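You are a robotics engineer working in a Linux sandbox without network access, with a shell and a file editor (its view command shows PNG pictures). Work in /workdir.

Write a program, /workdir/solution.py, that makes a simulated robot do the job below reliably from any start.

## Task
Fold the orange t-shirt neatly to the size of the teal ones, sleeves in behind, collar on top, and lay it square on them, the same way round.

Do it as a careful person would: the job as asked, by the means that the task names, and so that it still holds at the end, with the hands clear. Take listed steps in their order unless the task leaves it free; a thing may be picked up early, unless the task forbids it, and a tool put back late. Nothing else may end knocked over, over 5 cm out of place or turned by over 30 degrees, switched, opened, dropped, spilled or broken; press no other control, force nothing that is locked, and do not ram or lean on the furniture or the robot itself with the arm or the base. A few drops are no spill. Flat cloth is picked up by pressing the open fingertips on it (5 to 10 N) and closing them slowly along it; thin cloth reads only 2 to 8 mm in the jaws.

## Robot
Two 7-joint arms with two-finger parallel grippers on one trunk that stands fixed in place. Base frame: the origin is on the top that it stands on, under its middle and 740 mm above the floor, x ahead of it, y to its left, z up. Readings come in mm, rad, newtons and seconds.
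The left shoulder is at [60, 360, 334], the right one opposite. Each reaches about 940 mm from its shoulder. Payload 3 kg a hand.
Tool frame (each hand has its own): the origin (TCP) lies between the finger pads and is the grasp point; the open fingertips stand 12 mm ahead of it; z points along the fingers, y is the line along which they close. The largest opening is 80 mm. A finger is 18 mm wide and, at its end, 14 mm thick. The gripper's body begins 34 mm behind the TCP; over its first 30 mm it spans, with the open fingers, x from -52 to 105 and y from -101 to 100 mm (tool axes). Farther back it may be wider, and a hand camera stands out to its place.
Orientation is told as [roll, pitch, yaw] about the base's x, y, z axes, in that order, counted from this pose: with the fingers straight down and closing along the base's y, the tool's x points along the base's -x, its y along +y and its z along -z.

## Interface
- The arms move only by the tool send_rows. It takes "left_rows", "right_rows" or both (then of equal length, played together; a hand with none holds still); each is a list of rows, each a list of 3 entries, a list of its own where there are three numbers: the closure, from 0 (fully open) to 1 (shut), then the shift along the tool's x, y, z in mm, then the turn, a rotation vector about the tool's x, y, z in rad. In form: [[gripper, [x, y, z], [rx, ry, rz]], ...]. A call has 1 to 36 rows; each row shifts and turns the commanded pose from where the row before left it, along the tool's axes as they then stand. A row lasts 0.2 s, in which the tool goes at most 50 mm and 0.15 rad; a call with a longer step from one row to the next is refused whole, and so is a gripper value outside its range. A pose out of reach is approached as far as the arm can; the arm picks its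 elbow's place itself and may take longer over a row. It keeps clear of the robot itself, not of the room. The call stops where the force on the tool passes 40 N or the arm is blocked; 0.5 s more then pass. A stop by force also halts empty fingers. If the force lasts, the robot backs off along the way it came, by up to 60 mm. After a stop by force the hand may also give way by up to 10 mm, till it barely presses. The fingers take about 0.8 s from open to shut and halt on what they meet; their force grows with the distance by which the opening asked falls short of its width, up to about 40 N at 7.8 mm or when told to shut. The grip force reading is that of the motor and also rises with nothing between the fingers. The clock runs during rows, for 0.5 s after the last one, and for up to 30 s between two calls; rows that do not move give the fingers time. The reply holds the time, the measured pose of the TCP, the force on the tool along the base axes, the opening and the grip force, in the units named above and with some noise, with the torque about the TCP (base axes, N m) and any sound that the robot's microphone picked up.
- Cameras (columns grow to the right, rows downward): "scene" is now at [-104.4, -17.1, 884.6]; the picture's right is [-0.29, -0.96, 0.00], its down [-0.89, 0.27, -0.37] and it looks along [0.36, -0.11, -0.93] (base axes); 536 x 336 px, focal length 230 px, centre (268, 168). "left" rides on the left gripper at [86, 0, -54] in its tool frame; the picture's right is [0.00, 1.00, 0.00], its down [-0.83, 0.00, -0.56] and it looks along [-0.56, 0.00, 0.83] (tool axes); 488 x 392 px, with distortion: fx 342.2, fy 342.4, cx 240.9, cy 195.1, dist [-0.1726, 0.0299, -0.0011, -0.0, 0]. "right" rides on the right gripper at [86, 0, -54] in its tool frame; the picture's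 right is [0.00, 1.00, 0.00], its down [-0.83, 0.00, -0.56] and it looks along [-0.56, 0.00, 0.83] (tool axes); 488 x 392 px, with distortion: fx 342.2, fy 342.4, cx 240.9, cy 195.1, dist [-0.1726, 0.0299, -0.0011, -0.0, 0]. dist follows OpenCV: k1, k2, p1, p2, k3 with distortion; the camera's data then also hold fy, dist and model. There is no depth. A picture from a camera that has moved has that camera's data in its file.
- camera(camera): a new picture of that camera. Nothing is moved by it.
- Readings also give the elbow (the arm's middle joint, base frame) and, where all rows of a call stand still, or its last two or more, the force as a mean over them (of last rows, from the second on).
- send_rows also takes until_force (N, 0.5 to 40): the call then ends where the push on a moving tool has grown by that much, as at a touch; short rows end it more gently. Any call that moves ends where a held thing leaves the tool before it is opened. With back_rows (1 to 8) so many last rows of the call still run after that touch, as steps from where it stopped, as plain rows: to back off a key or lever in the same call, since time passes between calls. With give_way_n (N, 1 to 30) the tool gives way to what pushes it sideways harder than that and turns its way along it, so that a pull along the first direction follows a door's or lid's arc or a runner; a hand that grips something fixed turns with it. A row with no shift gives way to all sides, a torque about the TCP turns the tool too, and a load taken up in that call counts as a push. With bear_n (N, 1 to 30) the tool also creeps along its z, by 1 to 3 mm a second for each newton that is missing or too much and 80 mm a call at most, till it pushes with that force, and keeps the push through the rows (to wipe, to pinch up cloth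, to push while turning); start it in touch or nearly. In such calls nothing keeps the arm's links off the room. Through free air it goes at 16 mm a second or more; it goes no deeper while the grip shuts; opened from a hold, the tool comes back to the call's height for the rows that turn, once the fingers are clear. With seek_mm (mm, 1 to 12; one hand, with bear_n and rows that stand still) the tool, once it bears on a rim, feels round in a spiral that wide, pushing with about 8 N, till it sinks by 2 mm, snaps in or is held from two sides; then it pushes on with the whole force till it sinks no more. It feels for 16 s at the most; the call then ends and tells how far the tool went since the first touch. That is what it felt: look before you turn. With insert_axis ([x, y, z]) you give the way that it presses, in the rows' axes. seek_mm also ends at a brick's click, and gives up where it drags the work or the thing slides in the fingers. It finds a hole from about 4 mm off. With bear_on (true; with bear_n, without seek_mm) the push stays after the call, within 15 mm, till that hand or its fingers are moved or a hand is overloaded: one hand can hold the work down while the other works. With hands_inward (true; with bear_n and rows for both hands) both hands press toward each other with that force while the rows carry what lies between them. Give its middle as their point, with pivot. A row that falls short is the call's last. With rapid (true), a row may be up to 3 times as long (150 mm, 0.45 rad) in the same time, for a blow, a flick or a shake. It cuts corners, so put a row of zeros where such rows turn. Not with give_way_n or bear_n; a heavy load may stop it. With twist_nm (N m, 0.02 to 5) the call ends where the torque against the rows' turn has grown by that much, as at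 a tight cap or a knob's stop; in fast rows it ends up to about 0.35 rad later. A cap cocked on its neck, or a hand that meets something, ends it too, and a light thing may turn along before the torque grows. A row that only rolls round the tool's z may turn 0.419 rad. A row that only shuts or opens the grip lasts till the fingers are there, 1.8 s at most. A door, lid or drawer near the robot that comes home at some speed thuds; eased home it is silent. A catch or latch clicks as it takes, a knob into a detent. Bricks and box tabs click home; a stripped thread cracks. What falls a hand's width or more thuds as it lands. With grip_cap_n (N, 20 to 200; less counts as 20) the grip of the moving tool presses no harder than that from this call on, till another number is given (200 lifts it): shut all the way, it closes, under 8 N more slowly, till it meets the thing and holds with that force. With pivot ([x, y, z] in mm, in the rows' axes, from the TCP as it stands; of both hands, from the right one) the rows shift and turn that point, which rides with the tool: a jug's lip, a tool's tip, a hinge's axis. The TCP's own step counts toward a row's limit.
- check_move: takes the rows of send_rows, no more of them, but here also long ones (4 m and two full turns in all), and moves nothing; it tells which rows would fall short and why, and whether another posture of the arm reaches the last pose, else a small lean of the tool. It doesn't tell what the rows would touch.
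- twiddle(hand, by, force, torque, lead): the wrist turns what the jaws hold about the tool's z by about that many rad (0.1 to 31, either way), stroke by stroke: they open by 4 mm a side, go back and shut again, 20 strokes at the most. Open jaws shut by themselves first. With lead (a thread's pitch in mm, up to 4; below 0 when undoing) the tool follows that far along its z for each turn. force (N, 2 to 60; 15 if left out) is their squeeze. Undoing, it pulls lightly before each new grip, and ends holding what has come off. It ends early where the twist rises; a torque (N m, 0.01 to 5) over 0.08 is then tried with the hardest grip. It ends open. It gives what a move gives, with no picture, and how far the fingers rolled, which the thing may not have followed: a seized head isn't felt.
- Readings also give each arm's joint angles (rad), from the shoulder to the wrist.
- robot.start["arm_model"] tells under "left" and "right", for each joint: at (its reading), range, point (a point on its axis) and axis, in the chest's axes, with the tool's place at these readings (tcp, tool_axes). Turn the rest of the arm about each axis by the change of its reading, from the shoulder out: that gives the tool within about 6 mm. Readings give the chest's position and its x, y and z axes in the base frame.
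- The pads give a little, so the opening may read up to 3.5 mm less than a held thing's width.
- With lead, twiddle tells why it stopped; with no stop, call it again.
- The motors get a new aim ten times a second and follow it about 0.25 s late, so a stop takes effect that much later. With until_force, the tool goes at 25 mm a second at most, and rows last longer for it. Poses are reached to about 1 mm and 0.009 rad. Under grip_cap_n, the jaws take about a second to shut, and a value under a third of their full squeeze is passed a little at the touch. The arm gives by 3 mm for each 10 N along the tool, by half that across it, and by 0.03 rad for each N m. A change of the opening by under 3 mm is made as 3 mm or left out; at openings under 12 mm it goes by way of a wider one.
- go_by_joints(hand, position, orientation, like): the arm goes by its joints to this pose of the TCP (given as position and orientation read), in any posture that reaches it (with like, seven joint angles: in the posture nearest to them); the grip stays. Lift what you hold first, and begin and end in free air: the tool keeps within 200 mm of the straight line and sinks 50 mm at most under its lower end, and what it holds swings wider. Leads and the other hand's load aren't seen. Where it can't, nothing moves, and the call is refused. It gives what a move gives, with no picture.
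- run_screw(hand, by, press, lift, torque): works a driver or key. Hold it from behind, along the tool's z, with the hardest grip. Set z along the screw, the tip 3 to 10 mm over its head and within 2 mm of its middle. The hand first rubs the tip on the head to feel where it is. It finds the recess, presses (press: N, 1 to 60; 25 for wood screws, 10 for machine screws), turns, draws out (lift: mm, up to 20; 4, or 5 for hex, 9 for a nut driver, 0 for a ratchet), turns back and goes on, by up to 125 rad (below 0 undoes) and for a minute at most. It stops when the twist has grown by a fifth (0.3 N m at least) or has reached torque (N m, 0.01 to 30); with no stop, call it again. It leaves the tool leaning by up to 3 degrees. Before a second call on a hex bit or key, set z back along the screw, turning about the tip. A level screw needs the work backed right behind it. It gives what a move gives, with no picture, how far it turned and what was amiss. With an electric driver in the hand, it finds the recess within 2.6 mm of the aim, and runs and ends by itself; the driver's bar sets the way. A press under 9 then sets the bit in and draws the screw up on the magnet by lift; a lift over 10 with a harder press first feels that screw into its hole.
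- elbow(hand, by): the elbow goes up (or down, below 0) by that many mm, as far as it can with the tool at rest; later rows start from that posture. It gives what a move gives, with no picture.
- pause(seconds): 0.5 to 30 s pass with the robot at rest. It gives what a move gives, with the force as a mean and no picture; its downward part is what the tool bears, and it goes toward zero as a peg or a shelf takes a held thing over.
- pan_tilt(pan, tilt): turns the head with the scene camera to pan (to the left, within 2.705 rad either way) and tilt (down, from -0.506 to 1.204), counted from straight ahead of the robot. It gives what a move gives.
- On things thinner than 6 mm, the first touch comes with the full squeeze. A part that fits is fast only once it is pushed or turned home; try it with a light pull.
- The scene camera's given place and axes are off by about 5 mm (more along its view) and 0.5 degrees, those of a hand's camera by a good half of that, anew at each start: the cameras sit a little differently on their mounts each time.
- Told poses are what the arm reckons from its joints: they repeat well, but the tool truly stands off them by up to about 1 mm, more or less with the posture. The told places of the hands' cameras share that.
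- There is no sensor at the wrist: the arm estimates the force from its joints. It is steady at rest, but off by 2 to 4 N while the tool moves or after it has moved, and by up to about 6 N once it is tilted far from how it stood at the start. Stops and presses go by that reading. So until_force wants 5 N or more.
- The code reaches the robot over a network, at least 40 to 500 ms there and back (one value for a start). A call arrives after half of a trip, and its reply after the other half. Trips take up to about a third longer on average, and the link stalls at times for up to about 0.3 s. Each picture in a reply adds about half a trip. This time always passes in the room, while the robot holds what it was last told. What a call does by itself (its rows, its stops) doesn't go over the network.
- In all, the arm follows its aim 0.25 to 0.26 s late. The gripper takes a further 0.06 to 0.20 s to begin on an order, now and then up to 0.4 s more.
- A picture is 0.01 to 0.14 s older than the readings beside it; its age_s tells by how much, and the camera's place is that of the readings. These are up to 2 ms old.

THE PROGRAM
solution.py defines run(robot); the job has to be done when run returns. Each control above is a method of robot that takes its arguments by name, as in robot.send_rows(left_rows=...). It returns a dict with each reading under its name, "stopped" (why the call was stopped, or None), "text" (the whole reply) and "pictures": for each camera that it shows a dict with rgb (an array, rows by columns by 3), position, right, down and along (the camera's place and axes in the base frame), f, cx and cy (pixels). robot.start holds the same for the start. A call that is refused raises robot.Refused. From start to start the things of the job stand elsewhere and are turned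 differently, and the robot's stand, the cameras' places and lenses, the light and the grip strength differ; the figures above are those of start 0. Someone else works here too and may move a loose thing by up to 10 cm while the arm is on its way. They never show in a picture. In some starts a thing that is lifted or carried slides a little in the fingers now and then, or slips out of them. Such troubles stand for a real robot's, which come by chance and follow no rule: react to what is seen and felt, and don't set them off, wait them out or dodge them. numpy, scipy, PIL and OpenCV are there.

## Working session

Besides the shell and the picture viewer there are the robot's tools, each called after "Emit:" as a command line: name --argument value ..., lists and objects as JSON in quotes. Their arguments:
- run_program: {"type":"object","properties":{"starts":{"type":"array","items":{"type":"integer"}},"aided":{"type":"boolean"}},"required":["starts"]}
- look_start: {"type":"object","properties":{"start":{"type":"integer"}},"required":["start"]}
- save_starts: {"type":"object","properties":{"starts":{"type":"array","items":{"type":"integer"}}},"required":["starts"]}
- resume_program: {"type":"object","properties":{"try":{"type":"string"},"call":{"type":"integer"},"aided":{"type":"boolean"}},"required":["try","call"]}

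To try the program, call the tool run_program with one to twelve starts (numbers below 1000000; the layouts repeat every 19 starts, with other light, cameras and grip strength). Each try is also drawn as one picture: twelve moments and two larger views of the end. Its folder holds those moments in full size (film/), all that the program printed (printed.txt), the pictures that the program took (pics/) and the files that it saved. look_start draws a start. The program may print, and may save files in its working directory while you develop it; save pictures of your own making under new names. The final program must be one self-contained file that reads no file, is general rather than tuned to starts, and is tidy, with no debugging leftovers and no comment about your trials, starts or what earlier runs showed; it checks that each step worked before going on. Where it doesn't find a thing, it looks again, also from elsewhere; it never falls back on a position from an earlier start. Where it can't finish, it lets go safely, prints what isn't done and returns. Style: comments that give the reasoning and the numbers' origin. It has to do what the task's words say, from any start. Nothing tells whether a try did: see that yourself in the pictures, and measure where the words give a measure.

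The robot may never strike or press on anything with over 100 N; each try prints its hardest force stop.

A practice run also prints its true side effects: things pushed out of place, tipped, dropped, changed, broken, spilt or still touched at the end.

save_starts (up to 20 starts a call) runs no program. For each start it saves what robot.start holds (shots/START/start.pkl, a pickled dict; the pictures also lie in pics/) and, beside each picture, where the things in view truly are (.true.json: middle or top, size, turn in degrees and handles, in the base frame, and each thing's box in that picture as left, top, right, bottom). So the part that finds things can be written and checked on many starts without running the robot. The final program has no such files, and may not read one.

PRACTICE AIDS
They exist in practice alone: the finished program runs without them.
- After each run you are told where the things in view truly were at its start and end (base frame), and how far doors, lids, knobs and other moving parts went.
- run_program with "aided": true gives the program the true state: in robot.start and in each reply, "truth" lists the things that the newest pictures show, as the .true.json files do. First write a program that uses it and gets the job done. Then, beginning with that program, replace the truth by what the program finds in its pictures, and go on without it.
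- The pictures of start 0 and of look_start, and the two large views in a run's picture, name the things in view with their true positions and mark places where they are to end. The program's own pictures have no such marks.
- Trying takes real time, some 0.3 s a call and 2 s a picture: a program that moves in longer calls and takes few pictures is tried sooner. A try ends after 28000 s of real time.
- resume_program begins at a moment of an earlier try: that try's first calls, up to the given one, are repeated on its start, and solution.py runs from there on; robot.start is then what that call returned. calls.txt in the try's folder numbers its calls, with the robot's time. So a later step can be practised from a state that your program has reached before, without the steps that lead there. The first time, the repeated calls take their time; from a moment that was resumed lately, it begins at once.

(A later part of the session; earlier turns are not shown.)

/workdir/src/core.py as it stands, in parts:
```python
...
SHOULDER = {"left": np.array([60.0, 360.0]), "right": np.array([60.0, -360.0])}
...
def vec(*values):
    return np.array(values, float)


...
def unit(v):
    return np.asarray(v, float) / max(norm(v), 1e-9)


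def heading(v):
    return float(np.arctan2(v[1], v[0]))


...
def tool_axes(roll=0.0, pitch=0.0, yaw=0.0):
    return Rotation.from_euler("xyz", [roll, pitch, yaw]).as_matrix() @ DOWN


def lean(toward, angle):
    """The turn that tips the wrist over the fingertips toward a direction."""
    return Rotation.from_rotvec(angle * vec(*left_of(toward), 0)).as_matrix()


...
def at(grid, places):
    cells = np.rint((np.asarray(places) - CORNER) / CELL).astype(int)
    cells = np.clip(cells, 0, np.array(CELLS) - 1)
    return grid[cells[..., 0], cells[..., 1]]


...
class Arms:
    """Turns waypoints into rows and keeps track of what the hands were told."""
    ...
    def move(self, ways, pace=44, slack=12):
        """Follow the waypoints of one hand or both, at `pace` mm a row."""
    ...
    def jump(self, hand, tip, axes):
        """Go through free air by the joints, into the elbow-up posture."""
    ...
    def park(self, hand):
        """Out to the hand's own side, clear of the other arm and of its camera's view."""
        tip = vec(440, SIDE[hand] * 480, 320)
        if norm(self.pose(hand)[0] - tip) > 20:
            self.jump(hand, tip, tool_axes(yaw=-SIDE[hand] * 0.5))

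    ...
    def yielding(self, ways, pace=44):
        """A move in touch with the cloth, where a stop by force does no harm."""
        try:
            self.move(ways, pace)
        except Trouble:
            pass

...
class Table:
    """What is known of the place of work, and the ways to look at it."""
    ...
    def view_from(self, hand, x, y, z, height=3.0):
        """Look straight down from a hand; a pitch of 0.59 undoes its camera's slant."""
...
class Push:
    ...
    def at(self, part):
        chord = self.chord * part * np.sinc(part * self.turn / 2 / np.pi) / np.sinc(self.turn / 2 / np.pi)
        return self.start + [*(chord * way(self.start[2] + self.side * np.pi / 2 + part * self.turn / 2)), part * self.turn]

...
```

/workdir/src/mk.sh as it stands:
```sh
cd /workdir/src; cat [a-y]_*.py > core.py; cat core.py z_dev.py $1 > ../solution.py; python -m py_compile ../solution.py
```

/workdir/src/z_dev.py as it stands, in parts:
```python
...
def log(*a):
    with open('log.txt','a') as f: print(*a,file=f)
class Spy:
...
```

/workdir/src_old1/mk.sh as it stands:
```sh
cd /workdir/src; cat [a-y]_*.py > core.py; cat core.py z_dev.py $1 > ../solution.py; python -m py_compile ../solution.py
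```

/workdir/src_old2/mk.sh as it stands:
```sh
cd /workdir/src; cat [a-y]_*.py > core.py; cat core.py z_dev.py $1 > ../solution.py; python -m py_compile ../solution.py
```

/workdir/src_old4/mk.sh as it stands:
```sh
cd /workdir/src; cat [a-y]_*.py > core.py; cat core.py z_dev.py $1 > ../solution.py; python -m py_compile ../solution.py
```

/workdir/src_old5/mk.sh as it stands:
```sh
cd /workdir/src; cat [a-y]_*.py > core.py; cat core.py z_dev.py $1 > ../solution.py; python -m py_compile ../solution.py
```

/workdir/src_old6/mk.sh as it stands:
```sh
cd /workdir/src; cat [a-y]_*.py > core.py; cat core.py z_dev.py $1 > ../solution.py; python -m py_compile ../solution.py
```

```bash
cd /workdir/dev; cat tv.py | head -40; cat lg.sh; ls /workdir; ls /workdir/tries 2>/dev/null | tail -15; sh lg.sh 063 62 63 67 68 | cut -c1-200 | tail -150
```

```text
import sys,glob
from u import *
# top views: tv.py run cols x0,x1,y0,y1 z start:n:n:... 
run=sys.argv[1]; cols=int(sys.argv[2]); box=tuple(map(float,sys.argv[3].split(','))); z=float(sys.argv[4]); ims=[]
for spec in sys.argv[5:]:
    s,*nn=spec.split(':')
    for n in nn:
        for p in glob.glob(f'/workdir/runs/{run}_start{s}/pics/{int(n):03d}_*.png'):
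            c=loadpic(p); res=(box[3]-box[2])/(1900//cols)
            im=np.ascontiguousarray(grid(top(c,*box,res,z),*box,res,50)); cv2.putText(im,s+'/'+p.split('/')[-1][:5],(3,16),0,.5,(0,0,255),1); ims.append(im)
save('/tmp/m0.png',tile(ims,cols))
r=$1; shift
for s in $@; do echo "=== $s"; grep -E "^(edge|collar|crease|strip|pile|route|lower|head|==|TROUBLE|REFUSED|CANT|ATTEMPT)|stopped" /workdir/runs/${r}_start$s/log.txt | sed 's/\(\.[0-9][0-9]\)[0-9]*/\1/g; s/ hand would fall short//; s/(1 is at the shoulder)//; s/; another posture.*//; s/(None, None)//' | cut -c1-${W:-190}; done
__pycache__
dev
pics
runs
shots
solution.py
src
src_old1
src_old2
src_old3
src_old4
src_old5
src_old6
start0
=== 62
edge 493.0 True -100.0 [332.23 324.40 ]
edge variant 5 ['A']
pile [332.2, 324.44, 0.17] goal [332.23, 367.61, 0.18] 216.0 179.0
route 243 [('l', 1, 0.45, 0, 43, [324.76, 366.29, 0.18])]
pile [324.89, 367.27, 0.18] goal [332.23, 367.61, 0.18] 216.0 178.0
== flat
collar [436.         -95.69] 1.11e-16 0.98 
crease -1 [102.14 100.30]
crease -1 [94.30 87.85]
collar [436.47 -97.69] 1.11e-16 0.99 
crease 1 [95.69 93.69]
crease 1 [89.69 85.70]
collar [437.00 -97.69] 1.11e-16 0.98 
strip -96.29 95.69
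== sleeves
pile [324.89, 367.27, 0.18] goal [380.0, 156.3, -0.03] 216.0 178.0
route 698 [('l', 3, 0.45, 0, 210, [340.86, 157.47, -0.03]), ('r', 0, 0.3, 0, 39, [380.0, 156.3, -0.03])]
pile [344.01, 162.04, 0.03] goal [380.0, 156.3, -0.03] 216.0 178.0
route 282 [('r', 0, 0.3, 0, 36, [380.0, 162.02, -0.03])]
pile [385.03, 162.04, 0.0] goal [380.0, 156.3, -0.03] 216.0 178.0
== beside
head error [6.64 7.25] 38948.0
collar [437.         -97.69] 1.11e-16 1.00 
lower half 26 [-91.  91.]
lower half 14 [-81.  83.]
edges [ -8. -33.  -9.  67.] (array([419.60, 125.48 ]), None)
== folded
pile [385.03, 162.04, 0.0] goal [332.2, 324.44, 0.17] 216.0 178.0
route 604 [('l', 2, 0.45, 0, 39, [346.33, 162.0, 0.0]), ('l', 1, 0.45, 0, 163, [332.2, 324.44, 0.17])]
pile [347.86, 127.29, 0.04] goal [332.2, 324.44, 0.17] 221.0 241.0
route 398 [('l', 1, 0.45, 0, 198, [336.38, 324.68, 0.07])]
pile [340.03, 298.01, 0.08] goal [332.2, 324.44, 0.17] 221.0 229.0
route 227 [('l', 1, 0.45, 0, 27, [337.94, 324.89, 0.07])]
pile [339.92, 297.03, 0.07] goal [332.2, 324.44, 0.17] 220.0 231.0
route 228 [('r', 1, 0.45, 0, 28, [337.88, 324.85, 0.07])]
pile [339.62, 300.54, 0.07] goal [332.2, 324.44, 0.17] 220.0 225.0
== home
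=== 63
edge 444.0 True -75.2 [293.62 406.54]
edge variant 6 ['D']
== flat
collar [389.68 -64.09] 0.01 1.84 
crease -1 [102.66 101.95]
crease -1 [92.75 86.96]
collar [389.07 -66.09] 1.11e-16 1.46 
crease 1 [93.98 91.00]
crease 1 [90.10 86.66]
collar [389.89 -66.09] 0.01 1.47 
strip -98.97 105.24
== sleeves
pile [293.57, 406.83, 0.18] goal [305.0, 155.91, -0.03] 219.0 181.0
route 498 [('l', 3, 0.45, 0, 251, [300.71, 155.78, -0.12])]
pile [301.71, 161.83, -0.08] goal [305.0, 155.91, -0.03] 219.0 181.0
== beside
head error [0.15 5.18] 38392.0
collar [389.83 -66.09] 0.01 1.23 
lower half 7 [-67. 106.]
lower half 2 [-93.  92.]
lower half 2 [-93.  92.]
edges [  9. -20.   4.  12.] (array([303.84, 144.05]), array([ 0.97 , -0.21]))
== folded
pile [301.71, 161.83, -0.08] goal [293.57, 406.83, 0.18] 219.0 181.0
route 446 [('l', 1, 0.45, 0, 245, [302.24, 406.81, 0.08])]
pile [289.94, 403.39, -0.04] goal [293.57, 406.83, 0.18] 241.0 194.0
route 507 [('l', 1, 0.45, 0, 39, [288.42, 441.9, 0.11]), ('l', 3, 0.45, 0, 35, [293.57, 406.83, 0.18])]
pile [296.98, 440.07, -0.0] goal [293.57, 406.83, 0.18] 240.0 194.0
route 244 [('l', 3, 0.45, 0, 33, [298.22, 407.01, 0.08])]
pile [297.74, 409.4, 0.04] goal [293.57, 406.83, 0.18] 239.0 194.0
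== home
=== 67
edge 446.0 True -76.80 [273.10 491.05]
edge variant 10 ['C']
REFUSED go_by_joints right [270. 166. 390.] it found no way there; nothing moved
== flat
collar [417.52 -51.65] 0.03 3.83 
crease -1 [  0.         106.33]
crease -1 [87.38 85.64]
collar [419.52 -49.65] 0.03 3.92 
crease 1 [96.98 98.56 ]
crease 1 [86.99 85.78]
collar [425.12 -61.65] 0.01 2.98 
strip -108.91 100.68
== sleeves
pile [272.73, 491.22, -0.05] goal [380.0, 160.34, -0.03] 215.0 176.0
route 1252 [('l', 3, 0.45, 0, 90, [281.81, 401.68, 0.25]), ('l', 3, 0.45, 0, 240, [305.98, 163.26, -0.05]), ('r', 0, 0.3, 0, 74, [380.0, 160.34, -0.03])]
pile [283.91, 407.8, 0.31] goal [380.0, 160.34, -0.03] 214.0 177.0
route 842 [('l', 3, 0.45, 0, 248, [318.02, 162.2, -0.03]), ('r', 0, 0.3, 0, 62, [380.0, 160.34, -0.03])]
pile [316.24, 167.95, 0.01] goal [380.0, 160.34, -0.03] 214.0 178.0
route 365 [('r', 0, 0.3, 0, 63, [379.65, 170.18, 0.06])]
pile [380.74, 172.75, 0.06] goal [380.0, 160.34, -0.03] 214.0 177.0
== beside
head error [2.23 1.37] 37512.0
collar [425.12 -61.65] 0.01 2.96 
lower half -12 [-78. 110.]
lower half -19 [-96. 107.]
lower half -19 [-91. 101.]
lower half -7 [-91. 102.]
edges [ -6. -14.  15.  14.] (array([415.79, 157.98]), array([0.99, 0.09]))
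== folded
pile [380.74, 172.75, 0.06] goal [272.73, 491.22, -0.05] 214.0 177.0
route 814 [('l', 1, 0.45, 0, 320, [360.34, 491.87, 0.06]), ('l', 2, 0.45, 0, 88, [272.73, 491.22, -0.05])]
pile [362.56, 376.01, 0.03] goal [272.73, 491.22, -0.05] 218.0 216.0
route 603 [('l', 1, 0.45, 0, 111, [363.72, 486.76, -0.05]), ('l', 2, 0.45, 0, 91, [272.73, 491.22, -0.05])]
pile [363.46, 484.97, -0.08] goal [272.73, 491.22, -0.05] 213.0 218.0
route 291 [('l', 2, 0.45, 0, 91, [272.88, 492.93, -0.1])]
pile [268.6, 492.25, -0.08] goal [272.73, 491.22, -0.05] 218.0 218.0
== home
=== 68
edge 494.0 True -100.0 [312.38 478.65]
edge variant 11 ['B']
send t=95.0 r=603 l [339 109   3] F4 g35.9 u73 q[ 0.7  0.4  0.   2.7 -0.   0.   0. ] r [ 373 -164    3] F1 g36.1 u81 q[ 0.6  0.3  0.   2.8 -0.   0.  -0.4] stopped in row 2 (left hand): the f
== flat
collar [457.42 -88.84] 0.01 0.96 
crease -1 [105.97 102.19]
crease -1 [91.98 83.27]
collar [458.12 -86.84] 1.11e-16 1.10 
crease 1 [90.84 90.84]
crease 1 [90.84 82.84]
collar [460.49 -88.84] 1.11e-16 1.26 
strip -95.15 96.84
== sleeves
pile [313.16, 479.56, 0.21] goal [380.0, 177.15, -0.03] 214.0 176.0
route 747 [('l', 3, 0.45, 0, 130, [350.0, 355.41, 0.36]), ('l', 3, 0.45, 0, 181, [380.0, 177.15, -0.03])]
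pile [351.77, 356.05, 0.41] goal [380.0, 177.15, -0.03] 214.0 176.0
route 392 [('l', 3, 0.45, 0, 181, [390.27, 179.39, 0.02])]
pile [390.08, 181.59, 0.06] goal [380.0, 177.15, -0.03] 213.0 176.0
== beside
head error [-3.81 -5.64] 36952.0
collar [460.49 -88.84] 1.11e-16 1.24 
lower half 0 [-96.  58.]
lower half 0 [-96.  57.]
edges [ -6. -11.  -2.   3.] (array([427.23, 177.39]), array([0.99, 0.09]))
== folded
pile [390.08, 181.59, 0.06] goal [313.16, 479.56, 0.21] 213.0 176.0
route 718 [('l', 1, 0.45, 0, 134, [362.33, 312.47, 0.36]), ('l', 1, 0.45, 0, 174, [313.16, 479.56, 0.21])]
pile [356.21, 300.66, 0.29] goal [313.16, 479.56, 0.21] 217.0 186.0
route 384 [('l', 1, 0.45, 0, 184, [305.98, 477.52, 0.26])]
pile [314.74, 470.14, 0.19] goal [313.16, 479.56, 0.21] 216.0 185.0
== home
```

```bash
cd /workdir/dev; python tv.py 063 2 230,560,-40,340 52 62:188 63:163 67:189 68:170; for s in 62 63 67 68; do grep -A3 "pic" /workdir/runs/063_start$s/log.txt | tail -8 | cut -c1-220; done
```

```text
  teal [343.0, 329.0, 31.0] 92.0
  teal [333.0, 322.0, 10.0] 91.0
pile [339.92, 297.03, 0.07] goal [332.2, 324.44, 0.17] 220.0 231.0
--
pic left [[237, 301, 43], [240, 356, 53], [318, 384, 58], [281, 218, 17]] [253.0, 267.0, 62.0] 0.25 98.0
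  teal [344.0, 330.0, 31.0] 92.0
  teal [333.0, 322.0, 10.0] 91.0
pile [339.62, 300.54, 0.07] goal [332.2, 324.44, 0.17] 220.0 225.0
  teal [304.0, 445.0, 31.0] 94.0
  teal [292.0, 438.0, 10.0] 93.0
pile [296.98, 440.07, -0.0] goal [293.57, 406.83, 0.18] 240.0 194.0
--
pic left [[229, 406, 53], [186, 485, 48], [271, 407, 56], [270, 334, 51]] [203.0, 414.0, 72.0] 0.26 104.0
  teal [305.0, 414.0, 31.0] 97.0
  teal [293.0, 405.0, 10.0] 96.0
pile [297.74, 409.4, 0.04] goal [293.57, 406.83, 0.18] 239.0 194.0
  teal [372.0, 488.0, 31.0] 86.0
  teal [368.0, 489.0, 10.0] 84.0
pile [363.46, 484.97, -0.08] goal [272.73, 491.22, -0.05] 213.0 218.0
--
pic left [[197, 506, 48], [179, 590, 45], [265, 477, 51], [189, 464, 60]] [165.0, 503.0, 47.0] 0.3 87.0
  teal [275.0, 497.0, 31.0] 86.0
  teal [270.0, 498.0, 10.0] 84.0
pile [268.6, 492.25, -0.08] goal [272.73, 491.22, -0.05] 218.0 218.0
  teal [356.0, 311.0, 31.0] 109.0
  teal [348.0, 304.0, 10.0] 108.0
pile [356.21, 300.66, 0.29] goal [313.16, 479.56, 0.21] 217.0 186.0
--
pic left [[235, 442, 52], [210, 462, 46], [323, 467, 64], [290, 470, 57]] [267.0, 472.0, 71.0] 0.25 92.0
  teal [314.0, 480.0, 31.0] 103.0
  teal [304.0, 470.0, 10.0] 102.0
pile [314.74, 470.14, 0.19] goal [313.16, 479.56, 0.21] 216.0 185.0
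```

View /tmp/m0.png

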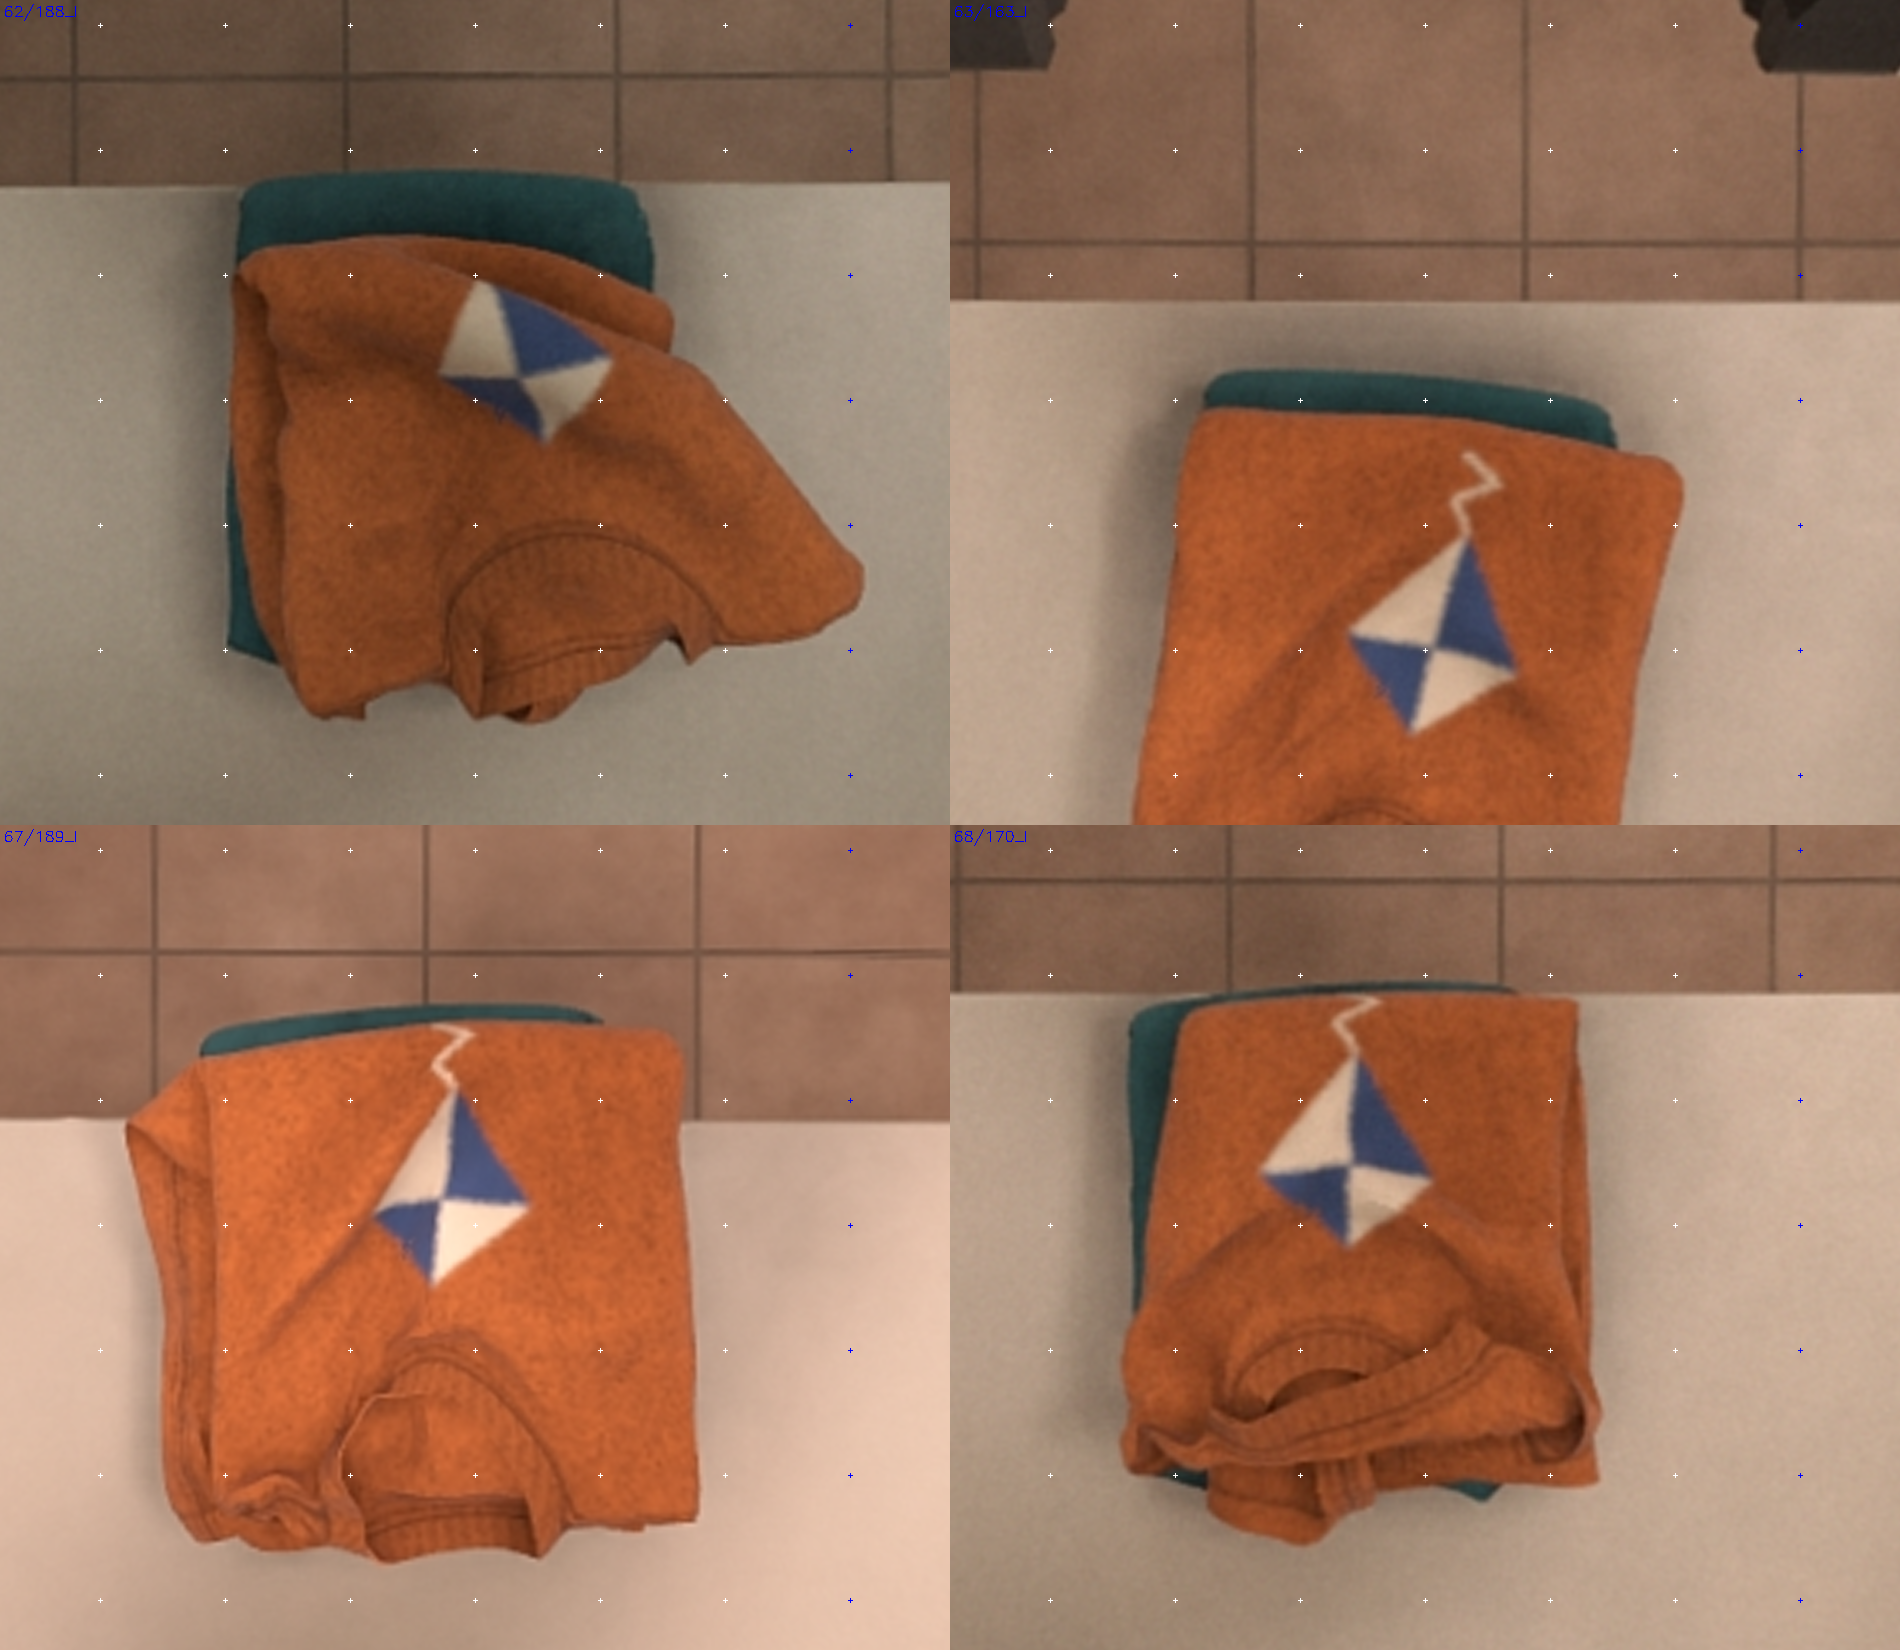

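```bash
cd /workdir/runs; for s in 57 59 60 72 74; do echo "=== $s"; grep -vE "^(pic|  teal|SHUT)" 063_start$s/log.txt | awk '/== sleeves/{f=1} f||/^edge/' | cut -c1-330 | tail -22; done
```

```text
=== 57
edge 490.0 True -100.0 [289.9763453  262.40681639]
edge variant 0 ['D']
== sleeves
pile [295.16, 352.85, -0.04] goal [305.0, 158.93, -0.03] 212.0 175.0
route 515 [('l', 3, 0.3, 0, 194, [292.75, 159.08, 0.02])]
jump t=177.9 r=1040 r [ 440 -480  320] F-1 g64.0 u-143 q[-0.3 -0.5 -0.   2.5 -0.   1.1 -0.8] 
jump t=180.8 r=1043 l [299 487 120] F2 g64.0 u-75 q[-0.4 -0.2 -0.2  2.9  0.2  0.8 -2.4] 
send t=182.5 r=1044 l [299 487   5] F-0 g80.0 u65 q[-0.3  0.2 -0.1  2.9  1.   0.4 -3.1] 
send t=186.3 r=1050 l [290 261   6] F0 g80.0 u71 q[ 0.1  0.3  0.3  2.8  2.   0.2 -3.1] 
send t=188.8 r=1053 l [289 286  90] F0 g80.0 u65 q[-1.2  0.7  1.5  2.7  2.3 -0.6 -3.6]  left hand out of reach, approached as far as the arm can: row 5 (row 5: joint 6, 7 at its end (1 is at the shoulder); short by 12.0 mm and 0.105 rad)
elbo t=189.8 r=1054 l [289 286  90] F0 g80.0 u65 q[-1.2  0.7  1.5  2.7  2.3 -0.6 -3.6] 
send t=190.7 r=1055 l [289 285  90] F0 g80.0 u66 q[-1.2  0.7  1.5  2.7  2.3 -0.6 -3.6]  left hand out of reach, approached as far as the arm can: row 2 (row 2: joint 6, 7 at its end (1 is at the shoulder); short by 13.0 mm and 0.122 rad)
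elbo t=191.6 r=1056 l [289 285  90] F0 g80.0 u66 q[-1.2  0.7  1.5  2.7  2.3 -0.6 -3.6] 
send t=192.7 r=1057 l [288 285  90] F1 g80.0 u67 q[-1.2  0.7  1.5  2.7  2.3 -0.6 -3.6]  left hand out of reach, approached as far as the arm can: row 2 (row 2: joint 6, 7 at its end (1 is at the shoulder); short by 13.0 mm and 0.122 rad)
elbo t=193.6 r=1058 l [288 285  90] F0 g80.0 u67 q[-1.2  0.7  1.5  2.7  2.3 -0.6 -3.6] 
TROUBLE the left arm is stuck
=== 59
edge 497.0 True -100.0 [292.08718147 429.18213964]
edge variant 2 ['B']
== sleeves
jump t=177.1 r=1080 r [ 440 -480  320] F-0 g63.5 u-143 q[-0.3 -0.5 -0.   2.5 -0.   1.1 -0.8] 
jump t=179.1 r=1083 l [393 460 400] F1 g64.4 u-83 q[-0.3 -0.2 -0.   2.1 -0.   1.9  0. ] 
pile [292.24, 429.06, 0.03] goal [380.0, 168.22, -0.03] 217.0 179.0
route 1038 [('l', 3, 0.3, 0, 261, [299.28, 168.34, 0.03]), ('r', 0, 0.3, 0, 81, [380.0, 168.22, -0.03])]
jump t=184.2 r=1088 l [289 563 120] F-1 g64.4 u-57 q[-0.6 -0.2 -0.2  2.9  0.3  0.7 -2.6] 
send t=186.3 r=1090 l [289 563   5] F-0 g79.9 u61 q[-0.6  0.3 -0.1  2.8  0.8  0.4 -3. ] 
send t=191.3 r=1099 l [296 271   5] F-2 g79.9 u85 q[-0.2  0.3  0.6  2.8  2.   0.1 -3.2] 
send t=193.9 r=1103 l [296 295  88] F-1 g79.9 u57 q[-1.2  0.7  1.5  2.7  2.3 -0.6 -3.6]  left hand out of reach, approached as far as the arm can: row 5 (row 5: joint 6, 7 at its end (1 is at the shoulder); short by 14.0 mm and 0.122 rad)
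elbo t=195.0 r=1104 l [296 295  88] F-1 g79.9 u58 q[-1.2  0.7  1.5  2.7  2.3 -0.6 -3.6] 
send t=196.2 r=1106 l [296 295  88] F-1 g79.9 u58 q[-1.2  0.7  1.5  2.7  2.3 -0.6 -3.6]  left hand out of reach, approached as far as the arm can: row 2 (row 2: joint 6, 7 at its end (1 is at the shoulder); short by 14.0 mm and 0.122 rad)
elbo t=197.3 r=1107 l [296 295  88] F-1 g79.9 u58 q[-1.2  0.7  1.5  2.7  2.3 -0.6 -3.6] 
send t=198.5 r=1108 l [294 294  88] F-1 g79.9 u61 q[-1.2  0.7  1.5  2.7  2.3 -0.6 -3.6]  left hand out of reach, approached as far as the arm can: row 2 (row 2: joint 6, 7 at its end (1 is at the shoulder); short by 14.0 mm and 0.122 rad)
elbo t=199.6 r=1109 l [294 294  88] F-1 g79.9 u61 q[-1.2  0.7  1.5  2.7  2.3 -0.6 -3.6] 
TROUBLE the left arm is stuck
=== 60
edge 494.0 True -100.0 [283.45794475 486.12575929]
edge variant 3 ['C']
== sleeves
jump t=162.8 r=1124 r [ 440 -481  320] F0 g63.9 u-143 q[-0.3 -0.5 -0.   2.5 -0.   1.1 -0.8] 
jump t=164.7 r=1126 l [375 538 400] F-1 g64.5 u-66 q[-0.5 -0.2 -0.   2.1 -0.   1.9  0. ] 
pile [284.05, 485.84, -0.52] goal [380.0, 125.18, -0.03] 217.0 178.0
route 1051 [('l', 0, 0.3, 0.15, 171, [438.1, 412.57, -0.37]), ('l', 3, 0.45, 0, 293, [380.0, 125.18, -0.03])]
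jump t=168.5 r=1131 l [147 555 120] F-0 g64.5 u-39 q[-1.1 -0.2 -0.2  2.9  0.2  1.  -1.9] 
send t=172.2 r=1134 l [148 555  10] F0 g50.2 u167 q[-2.9 -0.6  2.   2.9  1.5  0.9 -2.9] 
send t=174.6 r=1137 l [240 496  12] F-0 g50.2 u114 q[-2.4 -0.6  2.   3.   1.7  0.9 -2.5] stopped in row 9 (left hand): the force on the tool passed its limit at 40 N (the readings
send t=175.7 r=1138 l [240 498  45] F-1 g50.2 u68 q[-2.1 -0.5  1.6  3.   1.6  0.8 -2.4]  left hand out of reach, approached as far as the arm can: row 2 (row 2: joint 4 at its end (1 is at the shoulder); short by 31.0 mm and 0.0 rad)
elbo t=176.7 r=1139 l [240 498  45] F1 g50.2 u53 q[-2.1 -0.4  1.6  3.   1.5  0.7 -2.4] 
send t=177.7 r=1140 l [241 498  46] F-0 g50.2 u66 q[-2.1 -0.5  1.6  3.   1.6  0.9 -2.4]  left hand out of reach, approached as far as the arm can: row 1 (row 1: joint 4 at its end (1 is at the shoulder); short by 28.0 mm and 0.0 rad)
elbo t=178.7 r=1141 l [241 498  46] F0 g50.2 u60 q[-2.1 -0.5  1.6  3.   1.6  0.8 -2.4] 
send t=179.6 r=1142 l [242 500  48] F-0 g50.2 u69 q[-2.1 -0.6  1.6  3.   1.6  0.9 -2.4]  left hand out of reach, approached as far as the arm can: row 1 (row 1: joint 4 at its end (1 is at the shoulder); short by 27.0 mm and 0.0 rad)
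elbo t=180.7 r=1143 l [242 499  48] F0 g50.2 u57 q[-2.1 -0.5  1.6  3.   1.5  0.8 -2.4] 
TROUBLE the left arm is stuck
=== 72
send t=399.3 r=1383 l [ 12 569 131] F-1 g49.8 u244 q[-0.   0.9 -1.7  2.8  0.9  1.5 -2.7] 
jump t=404.0 r=1389 l [431 596 400] F-1 g49.8 u2 q[-0.5  0.  -0.   1.8 -0.   1.9 -0. ] 
jump t=406.6 r=1393 l [226 657 400] F0 g49.8 u-51 q[-1.1 -0.3 -0.   2.1 -0.   1.9  0. ] 
pile [148.89, 544.09, -0.09] goal [332.0, 189.34, -0.03] 215.0 178.0
route 1469 [('l', 2, 0.45, 0, 45, [104.07, 548.01, -0.09]), ('l', 0, 0.3, 0.15, 239, [342.34, 534.04, -0.03]), ('l', 3, 0.45, 0, 345, [332.0, 189.34, -0.03])]
jump t=409.9 r=1398 l [301 531 120] F0 g49.8 u-39 q[-0.7 -0.1  0.2  2.8 -0.3  0.9 -0.4] 
send t=412.2 r=1401 l [302 531   7] F-0 g79.5 u61 q[-0.7  0.3  0.1  2.7 -0.6  0.6 -0.1] 
send t=413.9 r=1403 l [224 537   7] F-1 g79.5 u42 q[-0.7  0.2 -0.   2.9 -0.8  0.5 -0.1] 
send t=415.9 r=1405 l [249 535 130] F-1 g79.5 u-73 q[-0.7 -0.3  0.1  2.9 -0.3  0.9 -0.4] 
jump t=418.5 r=1409 l [137 691 400] F-1 g79.5 u-32 q[-1.3 -0.3 -0.   2.1 -0.   1.9  0. ] 
pile [121.93, 546.63, -0.07] goal [332.0, 189.34, -0.03] 216.0 179.0
route 1206 [('l', 0, 0.3, 0.15, 221, [342.4, 535.97, -0.03]), ('l', 3, 0.45, 0, 347, [332.0, 189.34, -0.03])]
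jump t=423.3 r=1414 l [-29 569 120] F-1 g79.5 u18 q[-2.  -0.2 -0.1  2.9  0.1  1.  -2.2] 
send t=426.1 r=1417 l [-30 569  11] F0 g50.4 u-45 q[-2.3  0.2  0.3  3.   0.5  0.3 -2.6] 
send t=428.9 r=1422 l [ 81 559  12] F-0 g50.4 u-36 q[-2.1  0.2  0.6  3.   1.1  0.2 -2.6] stopped in row 10 (left hand): the force on the tool passed its limit at 40 N (the reading
send t=432.9 r=1427 l [ 81 561  36] F-0 g50.4 u204 q[ 0.3  0.8 -1.4  3.   1.6  1.1 -2.7]  left hand out of reach, approached as far as the arm can: row 1 (row 1: joint 4 at its end (1 is at the shoulder); short by 8.0 mm and 0.0 rad)
elbo t=434.2 r=1428 l [ 80 561  36] F0 g50.4 u178 q[ 0.2  0.7 -1.4  3.   1.5  1.  -2.7] 
send t=435.6 r=1430 l [ 80 561  38] F0 g50.4 u213 q[ 0.3  0.8 -1.4  3.   1.6  1.1 -2.7]  left hand out of reach, approached as far as the arm can: row 1 (row 1: joint 4 at its end (1 is at the shoulder); short by 36.0 mm and 0.0 rad)
elbo t=436.9 r=1431 l [ 80 562  38] F0 g50.4 u188 q[ 0.2  0.7 -1.4  3.   1.5  1.  -2.7] 
send t=438.0 r=1432 l [ 81 562  40] F-0 g50.4 u220 q[ 0.3  0.9 -1.4  3.   1.6  1.2 -2.7]  left hand out of reach, approached as far as the arm can: row 1 (row 1: joint 4 at its end (1 is at the shoulder); short by 34.0 mm and 0.0 rad)
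elbo t=439.3 r=1433 l [ 80 562  40] F0 g50.4 u201 q[ 0.3  0.8 -1.5  3.   1.5  1.1 -2.7] 
TROUBLE the left arm is stuck
=== 74
edge 451.0 True -80.5 [245.92593695 577.85605179]
edge variant 17 ['A']
== sleeves
jump t=183.2 r=1113 r [ 440 -480  320] F-1 g64.3 u-142 q[-0.3 -0.5 -0.   2.5 -0.   1.1 -0.8] 
jump t=185.3 r=1116 l [315 658 400] F0 g63.8 u-33 q[-0.8 -0.1 -0.   2.   0.   1.9  0. ] 
pile [245.86, 577.83, -0.01] goal [380.0, 163.59, -0.03] 214.0 178.0
route 1095 [('l', 0, 0.45, 0, 147, [392.35, 575.11, -0.03]), ('l', 3, 0.45, 0, 412, [380.0, 163.59, -0.03])]
jump t=189.3 r=1121 l [ 93 591 120] F-2 g63.8 u-11 q[-1.6 -0.2 -0.1  2.9  0.4  1.  -1.9] 
send t=193.8 r=1125 l [ 92 590  10] F-2 g50.0 u-124 q[-2.7  0.4  1.1  3.   1.2  0.1 -2.9] 
send t=195.5 r=1128 l [140 588  10] F-0 g50.0 u-117 q[-2.5  0.5  1.1  2.9  1.7  0.1 -3.1] stopped in row 5 (left hand): the force on the tool passed its limit at 40 N (the readings
send t=197.1 r=1130 l [140 589  56] F-1 g50.0 u81 q[-2.7 -0.3  1.4  3.   1.6  0.8 -2.7]  left hand out of reach, approached as far as the arm can: row 2 (row 2: joint 4 at its end (1 is at the shoulder); short by 20.0 mm and 0.0 rad)
elbo t=198.2 r=1132 l [140 589  56] F-0 g50.0 u67 q[-2.6 -0.3  1.4  3.   1.5  0.7 -2.7] 
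send t=199.2 r=1133 l [140 591  58] F-1 g50.0 u89 q[-2.6 -0.4  1.4  3.   1.6  0.8 -2.7]  left hand out of reach, approached as far as the arm can: row 1 (row 1: joint 4 at its end (1 is at the shoulder); short by 17.0 mm and 0.0 rad)
elbo t=200.4 r=1135 l [140 591  58] F-1 g50.0 u77 q[-2.6 -0.3  1.4  3.   1.6  0.7 -2.7] 
send t=201.4 r=1136 l [140 592  59] F-1 g50.0 u96 q[-2.6 -0.4  1.4  3.   1.6  0.8 -2.7]  left hand out of reach, approached as far as the arm can: row 1 (row 1: joint 4 at its end (1 is at the shoulder); short by 16.0 mm and 0.0 rad)
elbo t=202.5 r=1138 l [140 591  59] F-0 g50.0 u83 q[-2.6 -0.3  1.4  3.   1.6  0.8 -2.7] 
TROUBLE the left arm is stuck
```

```bash
cd /workdir/src; cp -r /workdir/src /workdir/src_old7; cat > t10.py <<'EOF'
VARIANT=['C']
def run(robot):
    r=Spy(robot); a=Arms(r); t=Table(a)
    a.park('right')
    def truth(at):
        t.view_from('left',*at[:2],400)
        L=robot.camera(camera='left'); T=[x for x in L['truth'] if 'teal' in x['name']]
        T.sort(key=lambda x:x['centre'][2]); log('TRUTH',[(x['centre'],x['yaw']) for x in T])
        return vec(*T[-1]['centre'][:2],np.radians(T[-1]['yaw']-90))
    p=truth(vec(260,500)); h='left'
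    for depth,d,turn in ((1.5,vec(50,0),0),(3,vec(0,-50),.25),(5,vec(0,50),-.25)):
        toward=unit(p[:2]-SHOULDER[h]); ax=lean(toward,.4)@tool_axes(yaw=heading(toward))
        if not a.jump(h,(*p[:2],140),ax): log('no jump'); return
        a.move({h:[((*p[:2],60),None,80.)]})
        z=42+9*np.sin(.4)-depth
        a.yielding({h:[((*p[:2],z),None,None,4),(None,),(None,)]})
        Rz=Rotation.from_euler('z',turn).as_matrix()
        a.yielding({h:[((*(p[:2]+d),z),Rz@ax)]},10); log('F',a.last['left_ft_force'])
        a.yielding({h:[((*(p[:2]+d),140),)]})
        log('want',p[:2]+d,np.degrees(p[2]+turn)+90)
        p=truth(p[:2]+d)
EOF
sh mk.sh t10.py
```

```text
(no output)
```

Emit:
run_program --starts '[74,60,59]' --aided true

```text
start 74: the program ran to its end; ended at 43 s after 28 calls; force stops 1, the hardest at 40 N; side effects: none; picture: runs/064_start74/film.png
truly, at the start (base frame, mm): orange t-shirt middle [273.0, 190.0, 22.0], its own corners (two of the hem, then the upper outer ends) [[325.0, 208.0, 3.0], [268.0, 185.0, 2.0], [247.0, 256.0, 1.0], [303.0, 71.0, 2.0]], the middle of its top edge [223.0, 161.0, 2.0], 22% lying open; folded teal t-shirt middle [242.0, 575.0, 31.0], turned 89.0 degrees; folded teal t-shirt middle [232.0, 573.0, 10.0], turned 87.0 degrees
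truly, at the end (base frame, mm): orange t-shirt middle [273.0, 190.0, 22.0], its own corners (two of the hem, then the upper outer ends) [[325.0, 208.0, 3.0], [268.0, 185.0, 2.0], [247.0, 256.0, 1.0], [303.0, 71.0, 2.0]], the middle of its top edge [223.0, 161.0, 2.0], 22% lying open; folded teal t-shirt middle [256.0, 570.0, 31.0], turned 89.0 degrees; folded teal t-shirt middle [243.0, 571.0, 10.0], turned 86.0 degrees

start 60: the program ran to its end; ended at 39 s after 28 calls; force stops 1, the hardest at 40 N; side effects: none; picture: runs/064_start60/film.png
truly, at the start (base frame, mm): orange t-shirt middle [256.0, -8.0, 22.0], its own corners (two of the hem, then the upper outer ends) [[302.0, 23.0, 3.0], [253.0, -15.0, 2.0], [213.0, 48.0, 1.0], [318.0, -114.0, 2.0]], the middle of its top edge [216.0, -50.0, 2.0], 22% lying open; folded teal t-shirt middle [282.0, 493.0, 31.0], turned 60.0 degrees
truly, at the end (base frame, mm): orange t-shirt middle [256.0, -8.0, 22.0], its own corners (two of the hem, then the upper outer ends) [[302.0, 23.0, 3.0], [253.0, -15.0, 2.0], [213.0, 48.0, 1.0], [318.0, -114.0, 2.0]], the middle of its top edge [216.0, -50.0, 2.0], 22% lying open; folded teal t-shirt middle [294.0, 490.0, 31.0], turned 58.0 degrees; folded teal t-shirt middle [283.0, 488.0, 10.0], turned 55.0 degrees

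start 59: the program ran to its end; ended at 44 s after 28 calls; force stops 1, the hardest at 40 N; side effects: none; picture: runs/064_start59/film.png
truly, at the start (base frame, mm): orange t-shirt middle [295.0, 92.0, 22.0], its own corners (two of the hem, then the upper outer ends) [[345.0, 116.0, 3.0], [291.0, 86.0, 2.0], [262.0, 154.0, 1.0], [341.0, -22.0, 2.0]], the middle of its top edge [250.0, 57.0, 2.0], 22% lying open; folded teal t-shirt middle [292.0, 431.0, 31.0], turned 91.0 degrees; folded teal t-shirt middle [282.0, 426.0, 10.0], turned 89.0 degrees
truly, at the end (base frame, mm): orange t-shirt middle [295.0, 92.0, 22.0], its own corners (two of the hem, then the upper outer ends) [[345.0, 116.0, 3.0], [291.0, 86.0, 2.0], [262.0, 154.0, 1.0], [341.0, -22.0, 2.0]], the middle of its top edge [250.0, 57.0, 2.0], 22% lying open; folded teal t-shirt middle [304.0, 412.0, 31.0], turned 94.0 degrees; folded teal t-shirt middle [290.0, 410.0, 10.0], turned 91.0 degrees
```

```bash
cd /workdir/runs; for s in 74 60 59; do echo "=== $s"; grep -vE "^(pic|  teal|SHUT|jump)" 064_start$s/log.txt | cut -c1-230; done
```

```text
=== 74
TRUTH [([232.0, 573.0, 10.0], 87.0), ([242.0, 575.0, 31.0], 89.0)]
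send t=9.2 r=11 l [242 575  60] F-0 g80.0 u5 q[-0.8  0.1 -0.1  2.8  0.   0.7 -0. ] 
send t=11.2 r=14 l [242 575  44] F2 g80.0 u18 q[-0.8  0.1 -0.1  2.8  0.   0.6 -0. ] 
send t=13.0 r=17 l [293 575  44] F1 g79.9 u33 q[-0.8  0.2 -0.   2.7  0.1  0.7  0. ] 
F [-0.6, -2.2, 0.7]
send t=14.4 r=19 l [292 575 140] F-0 g80.0 u-36 q[-0.7 -0.1 -0.   2.7  0.   1.   0.1] 
want [292. 575.] 89.0
TRUTH [([243.0, 572.0, 10.0], 87.0), ([256.0, 575.0, 31.0], 89.0)]
send t=21.4 r=28 l [256 575  60] F1 g80.0 u9 q[-0.8  0.1 -0.   2.8  0.   0.7 -0. ] 
send t=24.1 r=32 l [256 576  43] F3 g80.0 u22 q[-0.8  0.2 -0.   2.8  0.   0.6 -0. ] 
send t=25.9 r=35 l [255 525  43] F1 g80.0 u8 q[-0.8  0.1  0.   2.9  0.2  0.6  0.1] 
F [-0.1, -0.6, 1.1]
send t=28.1 r=39 l [256 526 140] F-1 g80.0 u-73 q[-0.8 -0.3  0.1  2.9  0.2  0.9  0.2] 
want [256. 525.] 103.32394487827058
TRUTH [([243.0, 559.0, 10.0], 88.0), ([257.0, 559.0, 31.0], 91.0)]
send t=34.8 r=47 l [257 559  60] F0 g80.0 u5 q[-0.8  0.1 -0.   2.8  0.   0.7 -0. ] 
send t=36.9 r=50 l [258 560  42] F4 g80.0 u21 q[-0.8  0.1 -0.   2.8  0.   0.6 -0. ] 
send t=38.4 r=53 l [257 579  43] F2 g79.9 u26 q[-0.8  0.2 -0.1  2.8 -0.1  0.6 -0.1] stopped in row 4 (left hand): the force on the tool passed its limit at 40 N (the readings
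F [0.3, -3.3, 1.7]
send t=39.8 r=56 l [257 608 140] F-0 g80.0 u-35 q[-0.8 -0.1 -0.1  2.7 -0.1  1.  -0.1] 
want [257. 609.] 76.67605512172942
TRUTH [([243.0, 571.0, 10.0], 86.0), ([256.0, 570.0, 31.0], 89.0)]
=== 60
TRUTH [([273.0, 490.0, 10.0], 57.0), ([282.0, 493.0, 31.0], 60.0)]
send t=8.2 r=10 l [282 493  60] F1 g80.0 u-3 q[-0.5  0.  -0.   2.9  0.   0.7 -0. ] 
send t=10.0 r=12 l [282 493  45] F1 g80.0 u14 q[-0.5  0.1 -0.   2.9  0.   0.6 -0. ] 
send t=11.7 r=15 l [332 493  44] F4 g80.0 u36 q[-0.5  0.2  0.   2.7  0.   0.6  0. ] 
F [-2.3, 0.2, 4.0]
send t=13.0 r=17 l [332 493 140] F-0 g80.0 u-52 q[-0.5 -0.2  0.   2.7  0.   1.   0. ] 
want [332. 493.] 60.0
TRUTH [([280.0, 489.0, 10.0], 58.0), ([291.0, 492.0, 31.0], 61.0)]
send t=19.2 r=25 l [291 492  60] F1 g80.0 u1 q[-0.5  0.  -0.1  2.8  0.   0.7 -0. ] 
send t=21.1 r=28 l [292 492  44] F5 g80.0 u20 q[-0.5  0.1 -0.1  2.8  0.   0.6 -0. ] 
send t=23.7 r=32 l [291 442  43] F1 g80.0 u9 q[-0.4  0.1  0.   2.9  0.3  0.6  0.1] 
F [0.1, -0.2, 1.1]
send t=25.7 r=36 l [291 441 140] F-0 g80.0 u-104 q[-0.5 -0.3  0.1  2.9  0.2  0.9  0.2] 
want [291. 442.] 75.32394487827058
TRUTH [([283.0, 474.0, 10.0], 58.0), ([294.0, 475.0, 31.0], 61.0)]
send t=31.6 r=44 l [295 475  60] F0 g80.0 u-1 q[-0.4  0.  -0.   2.9  0.   0.7 -0. ] 
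send t=33.5 r=46 l [295 476  42] F7 g80.0 u19 q[-0.4  0.1 -0.   2.9  0.   0.6 -0. ] 
send t=35.0 r=49 l [295 508  42] F2 g80.0 u26 q[-0.5  0.1 -0.1  2.8 -0.1  0.6 -0.1] stopped in row 5 (left hand): the force on the tool passed its limit at 40 N (the readings
F [0.5, -1.3, 1.5]
send t=36.3 r=51 l [293 524 139] F-2 g80.0 u-68 q[-0.5 -0.2 -0.1  2.8 -0.1  0.9 -0.1] 
want [294. 525.] 46.67605512172942
TRUTH [([283.0, 488.0, 10.0], 55.0), ([294.0, 490.0, 31.0], 58.0)]
=== 59
TRUTH [([282.0, 426.0, 10.0], 89.0), ([292.0, 431.0, 31.0], 91.0)]
send t=9.4 r=12 l [292 431  61] F-1 g79.9 u-14 q[-0.3 -0.  -0.   2.9  0.   0.6 -0. ] 
send t=11.4 r=14 l [292 431  44] F2 g79.9 u8 q[-0.3  0.1 -0.   2.9  0.   0.6  0. ] 
send t=13.3 r=18 l [342 431  45] F1 g79.9 u33 q[-0.3  0.1  0.   2.8  0.   0.6  0. ] 
F [-0.8, 0.3, 0.7]
send t=14.7 r=20 l [342 431 140] F-0 g79.9 u-67 q[-0.3 -0.2  0.   2.8  0.   0.9  0. ] 
want [342. 431.] 91.0
TRUTH [([291.0, 426.0, 10.0], 89.0), ([303.0, 430.0, 31.0], 92.0)]
send t=21.6 r=28 l [302 430  59] F1 g79.9 u-6 q[-0.3  0.  -0.   2.9  0.   0.6 -0. ] 
send t=24.4 r=32 l [303 430  43] F10 g79.9 u15 q[-0.3  0.1 -0.   2.9  0.   0.6 -0. ] 
send t=26.2 r=36 l [303 380  43] F6 g79.9 u7 q[-0.2  0.1  0.1  2.9  0.3  0.5  0.1] 
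F [-1.2, 2.5, 6.1]
send t=28.4 r=39 l [304 380 140] F-1 g79.9 u-115 q[-0.2 -0.3  0.1  2.9  0.2  0.9  0.2] 
want [303. 380.] 106.32394487827058
TRUTH [([290.0, 410.0, 10.0], 91.0), ([304.0, 411.0, 31.0], 94.0)]
send t=35.5 r=48 l [305 411  60] F1 g79.9 u-8 q[-0.2  0.  -0.   2.9  0.   0.6  0. ] 
send t=37.5 r=51 l [305 411  42] F5 g79.9 u15 q[-0.2  0.1 -0.   2.9  0.   0.6 -0. ] 
send t=38.7 r=53 l [305 412  43] F2 g79.9 u14 q[-0.2  0.1 -0.   2.9  0.   0.6 -0. ] stopped in row 2 (left hand): the force on the tool passed its limit at 40 N (the readings
F [0.6, 0.9, 2.1]
send t=40.2 r=56 l [304 461 139] F-1 g79.9 u-89 q[-0.3 -0.3 -0.1  2.9 -0.1  0.9 -0.1] 
want [304. 461.] 79.67605512172942
TRUTH [([290.0, 410.0, 10.0], 91.0), ([304.0, 412.0, 31.0], 94.0)]
```

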